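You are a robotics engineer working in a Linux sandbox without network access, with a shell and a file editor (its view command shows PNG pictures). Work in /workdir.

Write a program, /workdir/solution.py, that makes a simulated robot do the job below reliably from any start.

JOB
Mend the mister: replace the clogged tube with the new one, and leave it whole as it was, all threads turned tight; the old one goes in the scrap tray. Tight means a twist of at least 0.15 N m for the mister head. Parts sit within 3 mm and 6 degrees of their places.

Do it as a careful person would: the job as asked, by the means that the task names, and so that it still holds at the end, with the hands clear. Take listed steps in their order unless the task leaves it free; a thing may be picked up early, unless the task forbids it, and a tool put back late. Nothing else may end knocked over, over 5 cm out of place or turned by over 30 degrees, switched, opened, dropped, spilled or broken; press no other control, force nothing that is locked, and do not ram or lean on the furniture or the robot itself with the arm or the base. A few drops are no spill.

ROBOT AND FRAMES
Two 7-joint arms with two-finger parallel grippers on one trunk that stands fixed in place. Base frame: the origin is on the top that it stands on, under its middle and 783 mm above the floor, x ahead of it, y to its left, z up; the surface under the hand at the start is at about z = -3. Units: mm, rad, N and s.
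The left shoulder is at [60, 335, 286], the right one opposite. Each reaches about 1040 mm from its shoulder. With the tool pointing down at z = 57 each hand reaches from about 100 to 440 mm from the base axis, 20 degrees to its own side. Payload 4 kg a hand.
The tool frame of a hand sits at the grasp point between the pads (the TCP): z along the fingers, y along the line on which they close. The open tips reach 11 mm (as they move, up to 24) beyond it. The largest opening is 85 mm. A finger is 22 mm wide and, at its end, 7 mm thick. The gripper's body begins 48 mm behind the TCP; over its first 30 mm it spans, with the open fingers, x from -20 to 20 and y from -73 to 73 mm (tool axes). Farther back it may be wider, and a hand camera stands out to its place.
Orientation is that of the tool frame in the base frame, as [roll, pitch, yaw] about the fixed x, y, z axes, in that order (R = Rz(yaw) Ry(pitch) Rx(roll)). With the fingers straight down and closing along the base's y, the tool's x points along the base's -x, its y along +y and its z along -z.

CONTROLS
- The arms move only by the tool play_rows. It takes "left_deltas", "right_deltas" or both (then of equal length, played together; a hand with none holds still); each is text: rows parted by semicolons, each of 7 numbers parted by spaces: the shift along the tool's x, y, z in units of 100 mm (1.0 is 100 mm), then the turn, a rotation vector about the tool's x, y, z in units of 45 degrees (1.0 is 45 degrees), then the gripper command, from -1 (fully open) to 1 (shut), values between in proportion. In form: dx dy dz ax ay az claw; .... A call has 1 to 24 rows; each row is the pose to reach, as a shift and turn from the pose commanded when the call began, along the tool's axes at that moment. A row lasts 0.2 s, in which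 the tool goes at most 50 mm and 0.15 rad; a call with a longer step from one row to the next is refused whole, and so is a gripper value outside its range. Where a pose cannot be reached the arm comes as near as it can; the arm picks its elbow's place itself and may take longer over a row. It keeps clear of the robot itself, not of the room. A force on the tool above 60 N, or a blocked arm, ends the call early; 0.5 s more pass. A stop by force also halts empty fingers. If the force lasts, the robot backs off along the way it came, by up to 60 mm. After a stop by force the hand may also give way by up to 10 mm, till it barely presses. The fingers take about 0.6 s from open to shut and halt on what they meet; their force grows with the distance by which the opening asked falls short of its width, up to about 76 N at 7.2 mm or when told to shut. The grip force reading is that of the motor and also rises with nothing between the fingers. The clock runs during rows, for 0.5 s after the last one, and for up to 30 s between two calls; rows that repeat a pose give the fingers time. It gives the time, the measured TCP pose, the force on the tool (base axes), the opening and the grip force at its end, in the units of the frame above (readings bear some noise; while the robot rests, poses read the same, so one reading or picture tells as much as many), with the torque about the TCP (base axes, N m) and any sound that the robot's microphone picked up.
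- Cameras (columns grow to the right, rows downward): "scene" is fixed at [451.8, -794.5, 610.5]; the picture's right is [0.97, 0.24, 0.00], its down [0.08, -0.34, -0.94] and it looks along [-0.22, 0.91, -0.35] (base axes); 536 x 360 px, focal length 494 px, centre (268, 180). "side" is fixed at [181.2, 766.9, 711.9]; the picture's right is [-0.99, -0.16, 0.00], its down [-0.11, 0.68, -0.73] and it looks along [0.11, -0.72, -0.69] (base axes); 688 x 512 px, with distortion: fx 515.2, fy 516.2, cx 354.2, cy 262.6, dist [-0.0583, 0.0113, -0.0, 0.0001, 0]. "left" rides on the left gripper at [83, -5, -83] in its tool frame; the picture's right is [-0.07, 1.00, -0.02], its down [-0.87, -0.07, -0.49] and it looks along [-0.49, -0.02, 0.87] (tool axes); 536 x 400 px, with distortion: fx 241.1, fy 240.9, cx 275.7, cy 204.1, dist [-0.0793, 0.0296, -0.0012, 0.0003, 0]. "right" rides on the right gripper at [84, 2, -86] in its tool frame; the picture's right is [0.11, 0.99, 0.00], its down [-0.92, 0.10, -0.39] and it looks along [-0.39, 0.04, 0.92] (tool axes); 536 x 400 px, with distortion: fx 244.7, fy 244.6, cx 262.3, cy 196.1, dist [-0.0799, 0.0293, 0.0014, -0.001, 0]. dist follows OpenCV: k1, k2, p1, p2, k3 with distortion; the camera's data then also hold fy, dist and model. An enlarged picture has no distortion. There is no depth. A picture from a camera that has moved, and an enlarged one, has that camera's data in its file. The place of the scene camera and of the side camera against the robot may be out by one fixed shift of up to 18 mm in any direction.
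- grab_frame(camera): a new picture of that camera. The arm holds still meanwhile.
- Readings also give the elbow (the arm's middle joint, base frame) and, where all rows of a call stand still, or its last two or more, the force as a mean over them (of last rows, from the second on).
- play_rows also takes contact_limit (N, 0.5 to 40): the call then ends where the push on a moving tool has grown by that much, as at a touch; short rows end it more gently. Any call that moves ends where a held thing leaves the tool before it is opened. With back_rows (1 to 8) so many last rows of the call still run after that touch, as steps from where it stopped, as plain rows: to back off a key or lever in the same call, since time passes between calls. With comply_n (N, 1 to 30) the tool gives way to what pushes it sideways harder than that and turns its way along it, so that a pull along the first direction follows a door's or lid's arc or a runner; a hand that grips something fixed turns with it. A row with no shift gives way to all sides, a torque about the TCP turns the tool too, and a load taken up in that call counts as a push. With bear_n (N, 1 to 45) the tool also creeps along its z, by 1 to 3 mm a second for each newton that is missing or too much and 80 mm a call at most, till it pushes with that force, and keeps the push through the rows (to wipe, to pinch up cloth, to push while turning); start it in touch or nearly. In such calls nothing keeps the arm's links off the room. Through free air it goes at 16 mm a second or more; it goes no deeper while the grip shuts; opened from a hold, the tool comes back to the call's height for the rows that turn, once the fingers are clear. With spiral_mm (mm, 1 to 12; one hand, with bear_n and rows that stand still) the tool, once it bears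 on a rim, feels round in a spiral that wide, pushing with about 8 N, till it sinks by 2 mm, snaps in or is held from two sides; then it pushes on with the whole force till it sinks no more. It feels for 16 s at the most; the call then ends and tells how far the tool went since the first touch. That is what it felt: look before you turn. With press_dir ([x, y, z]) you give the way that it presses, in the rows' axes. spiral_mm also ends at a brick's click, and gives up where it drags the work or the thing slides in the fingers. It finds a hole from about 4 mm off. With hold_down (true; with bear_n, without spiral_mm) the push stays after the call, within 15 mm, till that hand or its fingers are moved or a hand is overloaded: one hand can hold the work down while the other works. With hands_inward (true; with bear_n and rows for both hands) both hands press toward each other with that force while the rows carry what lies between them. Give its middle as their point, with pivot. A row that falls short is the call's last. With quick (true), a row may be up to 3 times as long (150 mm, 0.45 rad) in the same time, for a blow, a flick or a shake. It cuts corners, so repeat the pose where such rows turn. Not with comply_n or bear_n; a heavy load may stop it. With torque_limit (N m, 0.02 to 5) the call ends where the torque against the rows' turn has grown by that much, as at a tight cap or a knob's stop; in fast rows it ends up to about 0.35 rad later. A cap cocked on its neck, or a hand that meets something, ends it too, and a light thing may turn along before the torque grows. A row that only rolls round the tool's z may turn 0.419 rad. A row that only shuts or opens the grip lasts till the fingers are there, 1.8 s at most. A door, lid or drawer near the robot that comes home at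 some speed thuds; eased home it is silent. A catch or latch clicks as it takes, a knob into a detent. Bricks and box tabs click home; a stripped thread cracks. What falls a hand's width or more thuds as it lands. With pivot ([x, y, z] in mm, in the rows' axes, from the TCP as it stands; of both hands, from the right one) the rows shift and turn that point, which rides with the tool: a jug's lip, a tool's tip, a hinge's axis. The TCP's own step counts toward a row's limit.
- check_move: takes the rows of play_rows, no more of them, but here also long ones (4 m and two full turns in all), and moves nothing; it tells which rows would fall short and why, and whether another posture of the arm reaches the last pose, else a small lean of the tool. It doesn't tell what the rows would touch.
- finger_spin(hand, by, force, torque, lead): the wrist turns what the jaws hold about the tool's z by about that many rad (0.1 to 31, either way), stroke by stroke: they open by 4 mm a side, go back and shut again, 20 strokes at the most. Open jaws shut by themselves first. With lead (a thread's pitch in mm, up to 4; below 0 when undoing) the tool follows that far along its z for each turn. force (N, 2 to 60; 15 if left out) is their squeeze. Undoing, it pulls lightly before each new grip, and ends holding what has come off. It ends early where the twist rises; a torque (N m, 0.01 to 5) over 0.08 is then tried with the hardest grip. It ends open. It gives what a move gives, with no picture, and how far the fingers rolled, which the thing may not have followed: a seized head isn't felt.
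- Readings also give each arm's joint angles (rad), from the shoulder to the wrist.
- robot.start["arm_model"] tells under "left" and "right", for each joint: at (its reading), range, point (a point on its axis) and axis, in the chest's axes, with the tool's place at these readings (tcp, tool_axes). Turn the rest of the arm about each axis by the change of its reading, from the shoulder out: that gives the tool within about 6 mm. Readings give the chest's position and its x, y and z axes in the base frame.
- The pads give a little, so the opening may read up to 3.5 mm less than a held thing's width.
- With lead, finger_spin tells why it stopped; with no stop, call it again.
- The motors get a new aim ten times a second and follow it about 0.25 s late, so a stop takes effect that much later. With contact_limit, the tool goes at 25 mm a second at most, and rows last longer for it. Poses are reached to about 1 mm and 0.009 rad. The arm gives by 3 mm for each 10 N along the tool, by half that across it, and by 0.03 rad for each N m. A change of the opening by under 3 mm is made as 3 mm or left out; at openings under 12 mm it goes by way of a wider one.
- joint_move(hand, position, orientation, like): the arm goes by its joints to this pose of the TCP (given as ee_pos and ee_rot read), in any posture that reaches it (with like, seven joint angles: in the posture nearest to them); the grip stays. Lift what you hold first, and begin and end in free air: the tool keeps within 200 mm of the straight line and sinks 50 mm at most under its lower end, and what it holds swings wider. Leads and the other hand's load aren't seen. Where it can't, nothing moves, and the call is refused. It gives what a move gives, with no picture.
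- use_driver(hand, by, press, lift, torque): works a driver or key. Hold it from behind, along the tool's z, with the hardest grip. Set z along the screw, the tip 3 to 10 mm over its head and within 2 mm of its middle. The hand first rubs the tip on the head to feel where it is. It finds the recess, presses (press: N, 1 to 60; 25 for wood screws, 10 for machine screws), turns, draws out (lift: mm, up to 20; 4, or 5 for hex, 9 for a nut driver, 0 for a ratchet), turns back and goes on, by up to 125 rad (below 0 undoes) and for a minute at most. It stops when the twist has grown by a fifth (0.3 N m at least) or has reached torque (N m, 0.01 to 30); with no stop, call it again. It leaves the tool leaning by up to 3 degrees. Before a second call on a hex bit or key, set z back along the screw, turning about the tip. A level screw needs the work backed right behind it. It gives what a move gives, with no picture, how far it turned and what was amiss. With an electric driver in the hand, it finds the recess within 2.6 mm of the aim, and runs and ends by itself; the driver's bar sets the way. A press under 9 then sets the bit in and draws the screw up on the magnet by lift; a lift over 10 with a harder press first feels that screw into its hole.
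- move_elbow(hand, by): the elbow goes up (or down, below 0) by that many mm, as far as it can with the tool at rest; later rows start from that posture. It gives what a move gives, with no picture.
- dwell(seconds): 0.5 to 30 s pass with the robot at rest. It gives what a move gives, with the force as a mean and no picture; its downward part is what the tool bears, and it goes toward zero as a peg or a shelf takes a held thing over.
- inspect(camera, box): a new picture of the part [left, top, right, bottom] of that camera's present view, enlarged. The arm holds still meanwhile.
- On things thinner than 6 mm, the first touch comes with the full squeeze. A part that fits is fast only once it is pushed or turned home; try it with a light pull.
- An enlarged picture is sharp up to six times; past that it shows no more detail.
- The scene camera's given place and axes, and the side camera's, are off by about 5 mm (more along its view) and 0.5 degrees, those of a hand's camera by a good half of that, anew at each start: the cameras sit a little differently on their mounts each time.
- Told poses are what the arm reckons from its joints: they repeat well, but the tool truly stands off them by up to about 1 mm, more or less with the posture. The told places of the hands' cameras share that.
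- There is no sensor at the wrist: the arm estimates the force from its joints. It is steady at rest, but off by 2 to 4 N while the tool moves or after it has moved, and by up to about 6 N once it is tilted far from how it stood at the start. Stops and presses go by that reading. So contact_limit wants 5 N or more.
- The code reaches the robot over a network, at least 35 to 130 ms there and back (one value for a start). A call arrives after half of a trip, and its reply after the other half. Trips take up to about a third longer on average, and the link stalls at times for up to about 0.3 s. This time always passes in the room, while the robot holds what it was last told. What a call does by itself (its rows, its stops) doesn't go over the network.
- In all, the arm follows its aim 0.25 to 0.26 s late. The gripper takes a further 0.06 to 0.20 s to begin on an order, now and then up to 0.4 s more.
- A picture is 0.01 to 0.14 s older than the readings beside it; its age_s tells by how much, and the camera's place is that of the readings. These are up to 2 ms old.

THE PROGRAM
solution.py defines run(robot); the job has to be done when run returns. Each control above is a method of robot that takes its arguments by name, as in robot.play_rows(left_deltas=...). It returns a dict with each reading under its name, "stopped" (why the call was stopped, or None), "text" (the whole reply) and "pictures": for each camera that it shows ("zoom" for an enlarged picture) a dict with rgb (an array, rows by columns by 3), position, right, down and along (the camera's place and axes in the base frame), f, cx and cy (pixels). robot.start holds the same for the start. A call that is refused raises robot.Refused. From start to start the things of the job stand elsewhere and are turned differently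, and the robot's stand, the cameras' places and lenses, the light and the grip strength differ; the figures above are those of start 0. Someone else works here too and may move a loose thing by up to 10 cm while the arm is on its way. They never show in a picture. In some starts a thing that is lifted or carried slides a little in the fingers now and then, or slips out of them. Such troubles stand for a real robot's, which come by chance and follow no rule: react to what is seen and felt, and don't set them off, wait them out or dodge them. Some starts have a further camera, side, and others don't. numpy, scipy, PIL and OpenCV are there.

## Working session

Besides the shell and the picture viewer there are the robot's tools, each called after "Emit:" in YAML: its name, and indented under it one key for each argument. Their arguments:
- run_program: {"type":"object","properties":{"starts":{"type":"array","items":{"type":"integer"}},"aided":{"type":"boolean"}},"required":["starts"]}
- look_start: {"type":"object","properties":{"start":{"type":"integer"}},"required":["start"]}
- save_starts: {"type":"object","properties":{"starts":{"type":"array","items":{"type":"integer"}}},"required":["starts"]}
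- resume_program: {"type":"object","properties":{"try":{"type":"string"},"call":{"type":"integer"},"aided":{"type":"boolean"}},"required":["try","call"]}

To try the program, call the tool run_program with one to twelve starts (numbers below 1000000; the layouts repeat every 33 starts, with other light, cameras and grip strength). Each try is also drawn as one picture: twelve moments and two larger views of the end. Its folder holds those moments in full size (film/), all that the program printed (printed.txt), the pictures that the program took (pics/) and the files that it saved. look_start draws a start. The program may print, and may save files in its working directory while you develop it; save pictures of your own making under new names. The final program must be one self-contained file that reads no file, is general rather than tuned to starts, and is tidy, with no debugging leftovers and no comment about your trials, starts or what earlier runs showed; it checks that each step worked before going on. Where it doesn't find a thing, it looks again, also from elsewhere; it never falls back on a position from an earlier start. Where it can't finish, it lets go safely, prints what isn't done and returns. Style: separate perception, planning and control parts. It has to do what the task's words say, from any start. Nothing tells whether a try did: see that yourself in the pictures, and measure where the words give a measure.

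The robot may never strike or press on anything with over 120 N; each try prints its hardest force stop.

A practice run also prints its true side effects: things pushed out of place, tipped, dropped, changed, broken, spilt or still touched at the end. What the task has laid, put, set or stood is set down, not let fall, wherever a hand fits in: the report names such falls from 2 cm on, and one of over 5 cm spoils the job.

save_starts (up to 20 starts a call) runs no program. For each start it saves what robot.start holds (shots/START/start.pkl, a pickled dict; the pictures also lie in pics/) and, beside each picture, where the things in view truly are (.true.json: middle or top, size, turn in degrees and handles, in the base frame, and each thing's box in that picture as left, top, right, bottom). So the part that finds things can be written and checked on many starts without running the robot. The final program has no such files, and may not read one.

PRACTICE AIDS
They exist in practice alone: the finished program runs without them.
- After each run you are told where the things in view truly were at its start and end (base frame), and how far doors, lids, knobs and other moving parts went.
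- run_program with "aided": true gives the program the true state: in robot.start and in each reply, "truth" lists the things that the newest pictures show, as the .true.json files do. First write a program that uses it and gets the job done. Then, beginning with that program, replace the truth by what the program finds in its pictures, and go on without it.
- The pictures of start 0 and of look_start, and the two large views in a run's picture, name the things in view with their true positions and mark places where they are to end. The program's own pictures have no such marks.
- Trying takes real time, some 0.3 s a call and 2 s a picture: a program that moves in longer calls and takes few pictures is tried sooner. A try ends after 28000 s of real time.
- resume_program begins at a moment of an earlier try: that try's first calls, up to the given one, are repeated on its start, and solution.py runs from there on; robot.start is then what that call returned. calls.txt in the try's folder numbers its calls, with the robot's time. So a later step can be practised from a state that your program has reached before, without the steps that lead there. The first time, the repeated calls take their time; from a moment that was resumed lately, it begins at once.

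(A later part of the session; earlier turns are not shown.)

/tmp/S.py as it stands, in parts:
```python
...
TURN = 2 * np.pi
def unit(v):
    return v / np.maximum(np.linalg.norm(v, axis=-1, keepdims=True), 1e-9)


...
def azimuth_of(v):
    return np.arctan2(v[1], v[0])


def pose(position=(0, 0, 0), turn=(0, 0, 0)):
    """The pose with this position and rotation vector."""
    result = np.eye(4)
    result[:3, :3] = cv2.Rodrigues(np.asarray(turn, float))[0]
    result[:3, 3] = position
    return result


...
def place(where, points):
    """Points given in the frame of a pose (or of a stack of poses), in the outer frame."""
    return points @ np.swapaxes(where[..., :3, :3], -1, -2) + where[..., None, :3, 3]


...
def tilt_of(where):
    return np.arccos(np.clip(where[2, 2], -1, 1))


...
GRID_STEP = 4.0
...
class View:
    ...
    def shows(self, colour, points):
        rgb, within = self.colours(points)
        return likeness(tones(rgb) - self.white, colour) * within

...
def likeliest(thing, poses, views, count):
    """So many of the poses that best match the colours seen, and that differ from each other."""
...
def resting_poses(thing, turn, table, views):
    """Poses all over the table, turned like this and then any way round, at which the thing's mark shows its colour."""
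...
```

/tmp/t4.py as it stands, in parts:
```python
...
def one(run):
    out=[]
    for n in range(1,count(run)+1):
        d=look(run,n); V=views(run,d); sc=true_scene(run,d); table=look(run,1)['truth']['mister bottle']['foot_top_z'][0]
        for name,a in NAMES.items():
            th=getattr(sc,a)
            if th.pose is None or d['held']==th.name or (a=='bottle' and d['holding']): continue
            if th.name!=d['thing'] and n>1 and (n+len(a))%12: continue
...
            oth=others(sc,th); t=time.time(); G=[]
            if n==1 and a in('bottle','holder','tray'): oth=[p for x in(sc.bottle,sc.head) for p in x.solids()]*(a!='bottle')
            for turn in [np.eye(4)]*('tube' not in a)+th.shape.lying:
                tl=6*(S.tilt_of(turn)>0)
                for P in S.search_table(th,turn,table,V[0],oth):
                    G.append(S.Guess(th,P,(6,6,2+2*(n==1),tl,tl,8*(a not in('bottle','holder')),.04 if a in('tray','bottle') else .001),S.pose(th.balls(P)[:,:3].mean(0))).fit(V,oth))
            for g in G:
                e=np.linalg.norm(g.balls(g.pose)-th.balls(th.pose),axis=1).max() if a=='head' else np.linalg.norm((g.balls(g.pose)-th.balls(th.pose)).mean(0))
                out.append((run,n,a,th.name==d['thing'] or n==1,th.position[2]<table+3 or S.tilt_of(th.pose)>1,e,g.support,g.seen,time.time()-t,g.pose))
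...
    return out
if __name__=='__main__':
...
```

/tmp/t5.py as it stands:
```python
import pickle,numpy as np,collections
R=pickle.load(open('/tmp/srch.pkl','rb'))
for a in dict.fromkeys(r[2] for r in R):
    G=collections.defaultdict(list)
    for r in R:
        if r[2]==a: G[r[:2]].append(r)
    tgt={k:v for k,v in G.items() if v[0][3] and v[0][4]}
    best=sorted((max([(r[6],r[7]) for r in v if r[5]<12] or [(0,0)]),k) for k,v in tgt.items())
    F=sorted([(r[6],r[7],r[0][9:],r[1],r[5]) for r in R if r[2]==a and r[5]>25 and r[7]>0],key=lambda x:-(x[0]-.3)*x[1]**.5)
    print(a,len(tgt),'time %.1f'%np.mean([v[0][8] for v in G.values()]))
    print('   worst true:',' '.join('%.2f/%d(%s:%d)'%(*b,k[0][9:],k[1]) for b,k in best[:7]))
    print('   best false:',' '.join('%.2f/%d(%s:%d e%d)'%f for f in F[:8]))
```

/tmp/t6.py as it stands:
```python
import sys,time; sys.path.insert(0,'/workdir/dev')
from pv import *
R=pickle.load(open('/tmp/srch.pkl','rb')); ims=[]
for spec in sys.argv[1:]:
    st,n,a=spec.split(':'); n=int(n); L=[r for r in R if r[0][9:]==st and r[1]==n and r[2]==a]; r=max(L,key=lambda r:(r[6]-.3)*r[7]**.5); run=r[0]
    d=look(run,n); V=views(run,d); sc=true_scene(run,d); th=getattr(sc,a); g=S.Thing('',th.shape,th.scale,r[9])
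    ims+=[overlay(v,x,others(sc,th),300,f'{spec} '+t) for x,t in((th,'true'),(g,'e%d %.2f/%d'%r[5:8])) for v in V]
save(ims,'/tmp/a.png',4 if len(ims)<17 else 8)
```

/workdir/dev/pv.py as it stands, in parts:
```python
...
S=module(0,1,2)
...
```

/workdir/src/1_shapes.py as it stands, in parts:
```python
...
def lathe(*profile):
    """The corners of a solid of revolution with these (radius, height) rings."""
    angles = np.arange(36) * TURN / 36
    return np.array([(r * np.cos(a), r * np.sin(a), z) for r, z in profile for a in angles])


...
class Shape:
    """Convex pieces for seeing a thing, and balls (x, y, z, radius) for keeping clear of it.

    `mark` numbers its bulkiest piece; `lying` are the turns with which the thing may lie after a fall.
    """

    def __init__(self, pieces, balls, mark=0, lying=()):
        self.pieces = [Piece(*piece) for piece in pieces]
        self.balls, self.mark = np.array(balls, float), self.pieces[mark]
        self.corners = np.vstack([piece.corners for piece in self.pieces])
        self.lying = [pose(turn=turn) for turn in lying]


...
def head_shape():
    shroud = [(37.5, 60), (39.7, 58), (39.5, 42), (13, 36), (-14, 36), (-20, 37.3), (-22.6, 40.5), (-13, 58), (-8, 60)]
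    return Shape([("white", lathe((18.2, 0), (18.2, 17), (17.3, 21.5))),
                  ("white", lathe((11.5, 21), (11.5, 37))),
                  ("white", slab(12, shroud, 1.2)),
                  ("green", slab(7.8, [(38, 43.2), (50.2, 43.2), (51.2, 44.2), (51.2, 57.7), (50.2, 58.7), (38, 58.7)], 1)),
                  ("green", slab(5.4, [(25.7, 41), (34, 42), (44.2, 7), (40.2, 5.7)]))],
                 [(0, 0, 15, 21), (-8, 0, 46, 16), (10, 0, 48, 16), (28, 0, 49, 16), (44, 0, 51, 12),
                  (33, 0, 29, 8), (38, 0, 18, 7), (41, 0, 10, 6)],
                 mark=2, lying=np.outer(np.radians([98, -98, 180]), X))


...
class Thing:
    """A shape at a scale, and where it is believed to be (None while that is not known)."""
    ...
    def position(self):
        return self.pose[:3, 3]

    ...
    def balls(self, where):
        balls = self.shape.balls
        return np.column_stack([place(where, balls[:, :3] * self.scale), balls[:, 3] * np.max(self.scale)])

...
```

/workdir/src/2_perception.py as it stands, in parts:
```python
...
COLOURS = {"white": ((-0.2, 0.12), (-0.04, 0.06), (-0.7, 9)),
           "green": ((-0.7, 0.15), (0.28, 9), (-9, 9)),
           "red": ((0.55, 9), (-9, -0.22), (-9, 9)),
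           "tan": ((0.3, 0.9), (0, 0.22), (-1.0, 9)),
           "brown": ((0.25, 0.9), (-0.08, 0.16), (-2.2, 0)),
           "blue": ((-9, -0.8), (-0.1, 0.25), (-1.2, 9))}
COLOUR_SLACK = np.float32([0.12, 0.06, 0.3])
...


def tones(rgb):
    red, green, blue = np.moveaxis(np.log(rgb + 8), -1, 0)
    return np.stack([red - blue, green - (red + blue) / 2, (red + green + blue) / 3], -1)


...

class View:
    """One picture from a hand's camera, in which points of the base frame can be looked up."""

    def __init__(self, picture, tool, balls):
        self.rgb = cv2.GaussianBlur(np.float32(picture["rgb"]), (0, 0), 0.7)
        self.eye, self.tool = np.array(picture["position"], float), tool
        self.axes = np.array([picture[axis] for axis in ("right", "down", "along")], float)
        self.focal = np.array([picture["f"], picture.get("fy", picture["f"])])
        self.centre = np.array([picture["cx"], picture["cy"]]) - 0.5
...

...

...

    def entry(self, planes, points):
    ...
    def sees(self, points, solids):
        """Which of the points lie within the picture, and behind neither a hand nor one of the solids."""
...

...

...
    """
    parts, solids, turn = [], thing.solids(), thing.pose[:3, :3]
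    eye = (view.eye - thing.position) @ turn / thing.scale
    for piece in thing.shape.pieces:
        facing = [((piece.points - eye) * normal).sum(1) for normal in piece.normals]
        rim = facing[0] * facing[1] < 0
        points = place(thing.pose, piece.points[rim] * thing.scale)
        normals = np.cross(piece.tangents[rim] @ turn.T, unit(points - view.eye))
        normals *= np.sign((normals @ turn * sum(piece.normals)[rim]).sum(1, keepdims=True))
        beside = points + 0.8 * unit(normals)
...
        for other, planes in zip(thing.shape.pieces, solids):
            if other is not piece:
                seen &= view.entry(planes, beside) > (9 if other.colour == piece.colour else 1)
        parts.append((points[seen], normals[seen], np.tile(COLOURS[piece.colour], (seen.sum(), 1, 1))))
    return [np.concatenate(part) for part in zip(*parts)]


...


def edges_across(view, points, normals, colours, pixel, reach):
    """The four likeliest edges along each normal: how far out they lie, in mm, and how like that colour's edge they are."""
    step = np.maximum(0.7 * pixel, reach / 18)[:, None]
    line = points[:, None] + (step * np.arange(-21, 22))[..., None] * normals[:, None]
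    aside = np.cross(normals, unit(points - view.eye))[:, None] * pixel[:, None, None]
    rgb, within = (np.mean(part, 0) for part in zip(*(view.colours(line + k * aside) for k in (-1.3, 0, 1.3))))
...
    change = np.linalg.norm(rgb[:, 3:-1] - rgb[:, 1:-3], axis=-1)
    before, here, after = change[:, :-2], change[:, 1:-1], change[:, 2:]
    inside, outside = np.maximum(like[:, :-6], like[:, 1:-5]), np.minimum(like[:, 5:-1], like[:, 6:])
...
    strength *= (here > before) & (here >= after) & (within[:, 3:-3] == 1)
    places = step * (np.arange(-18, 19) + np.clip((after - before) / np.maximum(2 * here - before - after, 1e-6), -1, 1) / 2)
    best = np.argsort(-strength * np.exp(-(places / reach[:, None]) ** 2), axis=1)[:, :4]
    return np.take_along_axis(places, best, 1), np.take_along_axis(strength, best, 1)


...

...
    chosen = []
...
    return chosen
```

View /tmp/a.png

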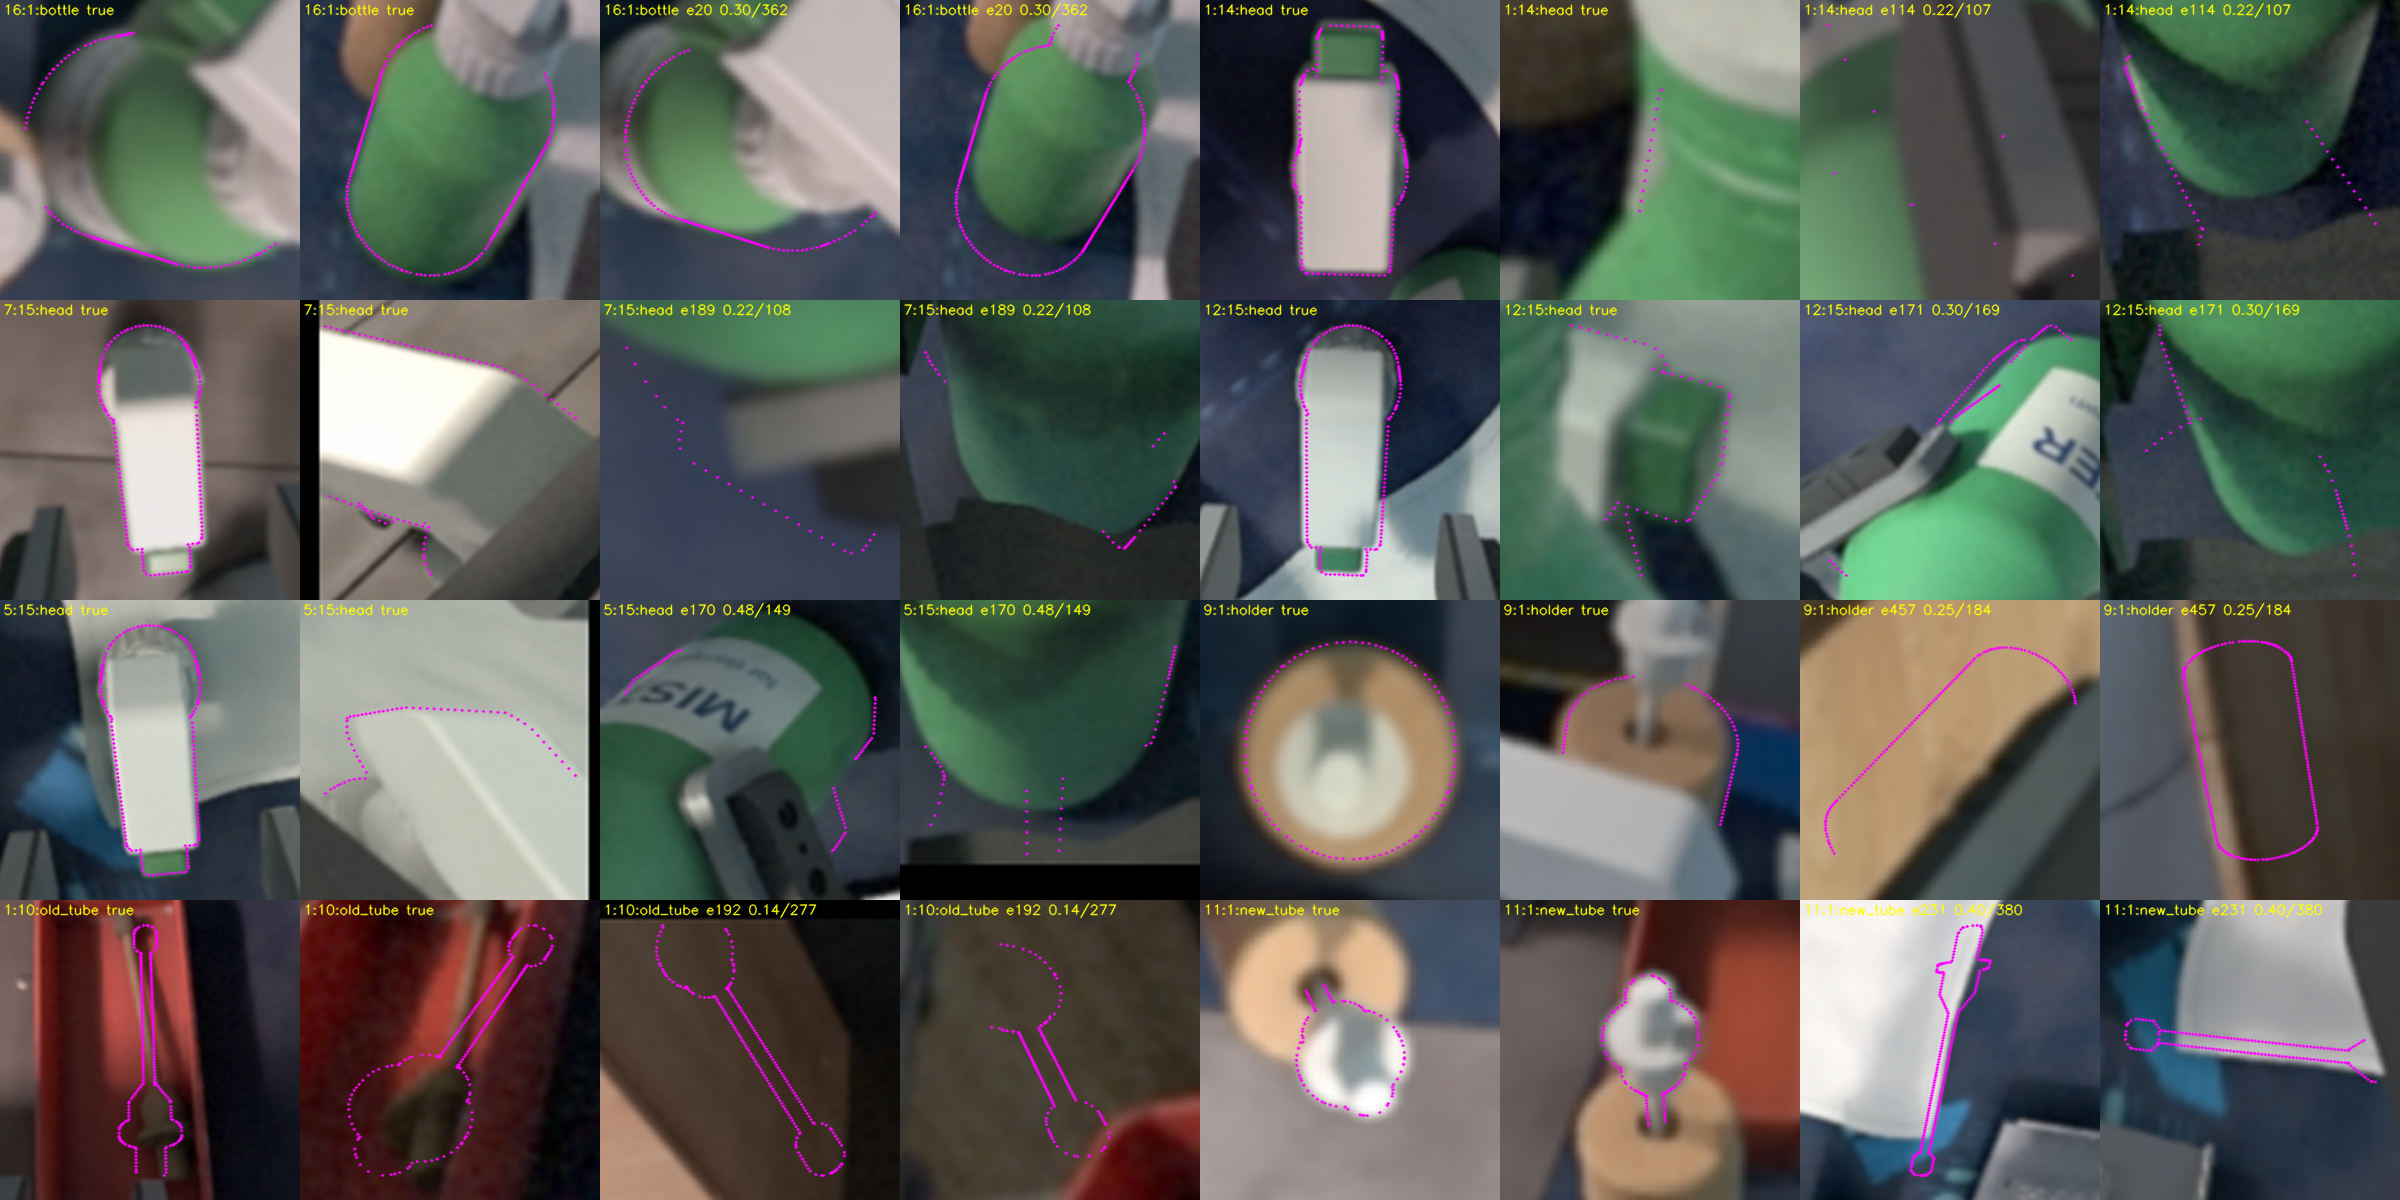

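```bash
cd /workdir && python - <<'EOF'
f='src/1_shapes.py'; s=open(f).read()
s=s.replace("mark=3, lying","mark=2, lying").replace("`mark` is the piece that is easiest to spot;","`mark` numbers its bulkiest piece;")
open(f,'w').write(s)
f='src/2_perception.py'; s=open(f).read()
s=s[:s.index('def colour_scores')]
s=s.replace('"brown": ((0.3, 0.9), (-0.08, 0.16), (-1.7, 0))','"brown": ((0.25, 0.9), (-0.08, 0.16), (-2.2, 0))')
s=s.replace('''def outline(thing, view, others):
    """The points of a thing's outline that a view shows, with their outward normals and their colours."""''','''def outline(thing, view, others=None):
    """The points of a thing's outline, with their outward normals and their colours.

    Given the solids of the other things, only those points that the view shows.
    """''')
s=s.replace('''        seen = view.sees(beside, others) & (np.linalg.norm(normals, axis=1) > 0.1)
''','''        seen = (np.linalg.norm(normals, axis=1) > 0.1) & (others is None or view.sees(beside, others))
''')
s=s.replace('''def edges_across(''','''def edge_strength(contrast, inside, outside):
    """From 0 to 1: how like a thing's edge a step of this contrast is, given how its two sides match the thing's colour."""
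    return contrast ** 2 / (contrast ** 2 + 1) * (0.2 + 0.8 * inside) * (1 - 0.5 * outside)


def edges_across(''')
s=s.replace('''    contrast = (here / (rgb[:, 3:-3].mean(-1) + 40)) ** 2
''','')
s=s.replace("    strength = contrast / (contrast + 0.08 ** 2) * (0.2 + 0.8 * inside) * (1 - 0.5 * outside)\n","    strength = edge_strength(12 * here / (rgb[:, 3:-3].mean(-1) + 40), inside, outside)\n")
s=s.replace('''    like = np.zeros(within.shape)
    for colour in set(colours):
        like[colours == colour] = likeness(tones(rgb[colours == colour]) - view.white, colour)
''','''    like = view.likeness(rgb, colours[:, None])
''')
s=s.replace("np.full(seen.sum(), piece.colour)","np.tile(COLOURS[piece.colour], (seen.sum(), 1, 1))")
a=s.index('def likeness'); b=s.index('class View'); s=s[:a]+s[b:]
s=s.replace('''    def shows(self, colour, points):
        rgb, within = self.colours(points)
        return likeness(tones(rgb) - self.white, colour) * within
''','''    def likeness(self, rgb, ranges):
        """From 0 to 1: how well colours of this picture lie within ranges of tone."""
        tone, ranges = tones(rgb) - self.white, np.float32(ranges)
        return np.exp(-(tone - np.clip(tone, ranges[..., 0], ranges[..., 1])) ** 2 @ COLOUR_SLACK ** -2 / 2)

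    def border(self, inner, outer, ranges):
        """How clearly each inner point shows a thing's colour, and the outer point that goes with it something else."""
        (inside, within), (outside, _) = self.colours(inner), self.colours(outer)
        contrast = 5 * np.linalg.norm(inside - outside, axis=-1) / (inside.mean(-1) + 40)
        return within * edge_strength(contrast, self.likeness(inside, ranges), self.likeness(outside, ranges))
''')
s+='''def search_table(thing, turn, table, view, others):
    """The few likeliest poses of a thing that rests anywhere on the table, turned like this and then any way round."""
    shape, mark = thing.shape, thing.shape.mark
    rest = turn @ pose(-mark.middle * thing.scale)
    spots = TABLE_GRID + Z * (table - place(rest, shape.corners * thing.scale)[:, 2].min())
    spots = spots[view.sees(spots, [])]
    yaws = [0.0]
    if tilt_of(turn) or shape.balls[:, :2].any():
        yaws = np.arange(72) * TURN / 72
        ring = lathe((np.ptp(place(turn, mark.corners), axis=0)[:2].min() / 2 + 9, 0))[::2]
        salience = view.border(spots[:, None], spots[:, None] + ring, COLOURS[mark.colour]).mean(1)
        spots = spots[np.argsort(-salience)[:4000]]
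        spots = spots[view.sees(spots, others)][:2000]
    rays = spots - view.eye
    bearings = np.tile(np.eye(4), (len(spots), 1, 1))
    bearings[:, :3] = np.dstack([Rotation.from_rotvec(np.outer(azimuth_of(rays.T), Z)).as_matrix(), spots])
    slants = np.round(np.arccos(-unit(rays)[:, 2]) / 0.2)
    scores, poses = [np.zeros(0)], [np.zeros((0, 4, 4))]
    for slant, yaw in product(np.unique(slants), yaws):
        alike = bearings[slants == slant] @ pose(turn=Z * yaw) @ rest
        typical = alike[np.argsort(np.linalg.norm(rays[slants == slant], axis=1))[len(alike) // 2]]
        points, normals, colours = outline(Thing(thing.name, shape, thing.scale, typical), view)
        run = np.linalg.norm(normals, axis=1).cumsum()
        some = np.searchsorted(run, np.linspace(0, run[-1], 48))
        inner, outer = (place(alike @ np.linalg.inv(typical), (points + out * unit(normals))[some]) for out in (-2.5, 4))
        scores.append(view.border(inner, outer, colours[some]).mean(1))
        poses.append(alike)
    chosen = []
    for where in np.concatenate(poses)[np.argsort(-np.concatenate(scores))[:600]]:
        if len(chosen) < 3 and all(cdist(thing.balls(where), thing.balls(other)).min(1).max() > 12 for other in chosen):
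            chosen.append(where)
    return chosen
'''
s=s.replace('''GRID_STEP = 4.0
TABLE_GRID = np.stack(np.meshgrid(np.arange(20, 660, GRID_STEP), np.arange(-260, 800, GRID_STEP), 0), -1)[:, :, 0]
''','''TABLE_GRID = np.array(list(product(range(20, 660, 4), range(-260, 800, 4), [0.0])))
''')
open(f,'w').write(s)
s=open('/tmp/t4.py').read().replace("S.likeliest(th,S.resting_poses(th,turn,table,V),V,3)","S.search_table(th,turn,table,V[0],oth)").replace("(n+len(a))%4: continue","(n+len(a))%12: continue\n            if n==1 and a in('head','old_tube') or th.position[2]>table+4 and S.tilt_of(th.pose)<1 and n%4!=1: continue\n            if n==1: table=-5; true=S.Thing('',th.shape,th.scale,th.pose); th.scale=th.scale**0").replace("(7,7,2,","(6,6,2+2*(n==1),")
s=s.replace("g.pose))\n    return out","g.pose))\n            if n==1: th.scale=true.scale\n    return out")
open('/tmp/t4.py','w').write(s)
EOF
time python /tmp/t4.py 2>&1 | tail -5; python /tmp/t5.py
```

```text
Still running in the background as job /tmp/bash_jobs.1000/6aad63963bd4 (pid 3928).
```

```bash
tail -30 /tmp/bash_jobs.1000/6aad63963bd4/stdout | cut -c1-260
```

```text
bottle 27 time 1.2
   worst true: 0.44/364(16:1) 0.46/355(7:1) 0.51/317(1:1) 0.53/336(12:1) 0.55/347(0:1) 0.55/329(3:1) 0.55/353(9:1)
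   best false: 0.43/221(14:1 e42) 0.26/581(14:2 e37) 0.25/365(16:2 e27) 0.24/325(8:1 e37) 0.24/346(10:1 e28) 0.24/354(11:1 e38) 0.22/347(7:1 e33) 0.20/317(1:1 e42)
new_tube 3 time 4.9
   worst true: 0.00/0(1:1) 0.00/0(9:1) 0.00/0(5:1)
   best false: 0.53/382(1:1 e406) 0.53/347(1:1 e430) 0.50/394(2:1 e407) 0.50/386(2:1 e411) 0.50/365(12:1 e465) 0.50/336(22:1 e377) 0.47/364(2:1 e425) 0.47/329(0:1 e313)
holder 12 time 0.9
   worst true: 0.36/245(1:1) 0.53/245(5:1) 0.54/273(7:1) 0.60/257(10:1) 0.61/248(11:1) 0.62/247(0:1) 0.62/208(16:1)
   best false: 0.39/222(5:1 e223) 0.39/220(14:1 e567) 0.35/226(1:1 e389) 0.34/236(5:1 e212) 0.32/65(10:6 e415) 0.32/67(10:6 e393) 0.29/235(11:1 e367) 0.28/259(1:1 e367)
tray 26 time 4.1
   worst true: 0.00/0(10:8) 0.00/0(8:8) 0.67/491(11:8) 0.71/805(2:8) 0.71/582(3:8) 0.72/448(0:1) 0.73/511(1:1)
   best false: 0.58/548(8:8 e34) 0.57/545(8:8 e46) 0.53/755(16:8 e28) 0.53/643(14:8 e52) 0.50/746(9:8 e32) 0.50/671(10:8 e25) 0.53/493(7:8 e40) 0.51/494(5:8 e38)
head 13 time 20.2
   worst true: 0.44/371(7:15) 0.48/502(22:17) 0.51/345(5:15) 0.53/283(8:15) 0.55/420(11:14) 0.56/538(10:18) 0.62/440(9:14)
   best false: 0.56/280(16:15 e65) 0.56/278(16:15 e64) 0.64/114(11:14 e177) 0.45/340(1:14 e74) 0.45/336(1:14 e74) 0.56/107(11:14 e191) 0.44/321(3:15 e58) 0.62/58(10:21 e272)
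old_tube 21 time 5.1
   worst true: 0.54/543(1:10) 0.58/420(4:10) 0.60/540(2:13) 0.60/540(2:12) 0.60/544(2:11) 0.61/540(2:10) 0.61/538(16:10)
   best false: 0.55/474(12:10 e25) 0.49/464(12:16 e27) 0.45/493(2:11 e26) 0.45/494(2:12 e26) 0.45/492(2:13 e26) 0.46/398(16:16 e26) 0.36/407(16:16 e54) 0.35/102(8:16 e649)
```

```bash
cd /workdir && sed -i 's/ and r\[2\]==a\]; r=max/ and r[2]==a and r[5]>25]; r=max/' /tmp/t6.py && python /tmp/t6.py 1:1:new_tube 2:1:new_tube 22:1:new_tube 16:15:head 11:14:head 1:1:holder 5:1:holder 8:8:tray
```

```text
(no output)
```

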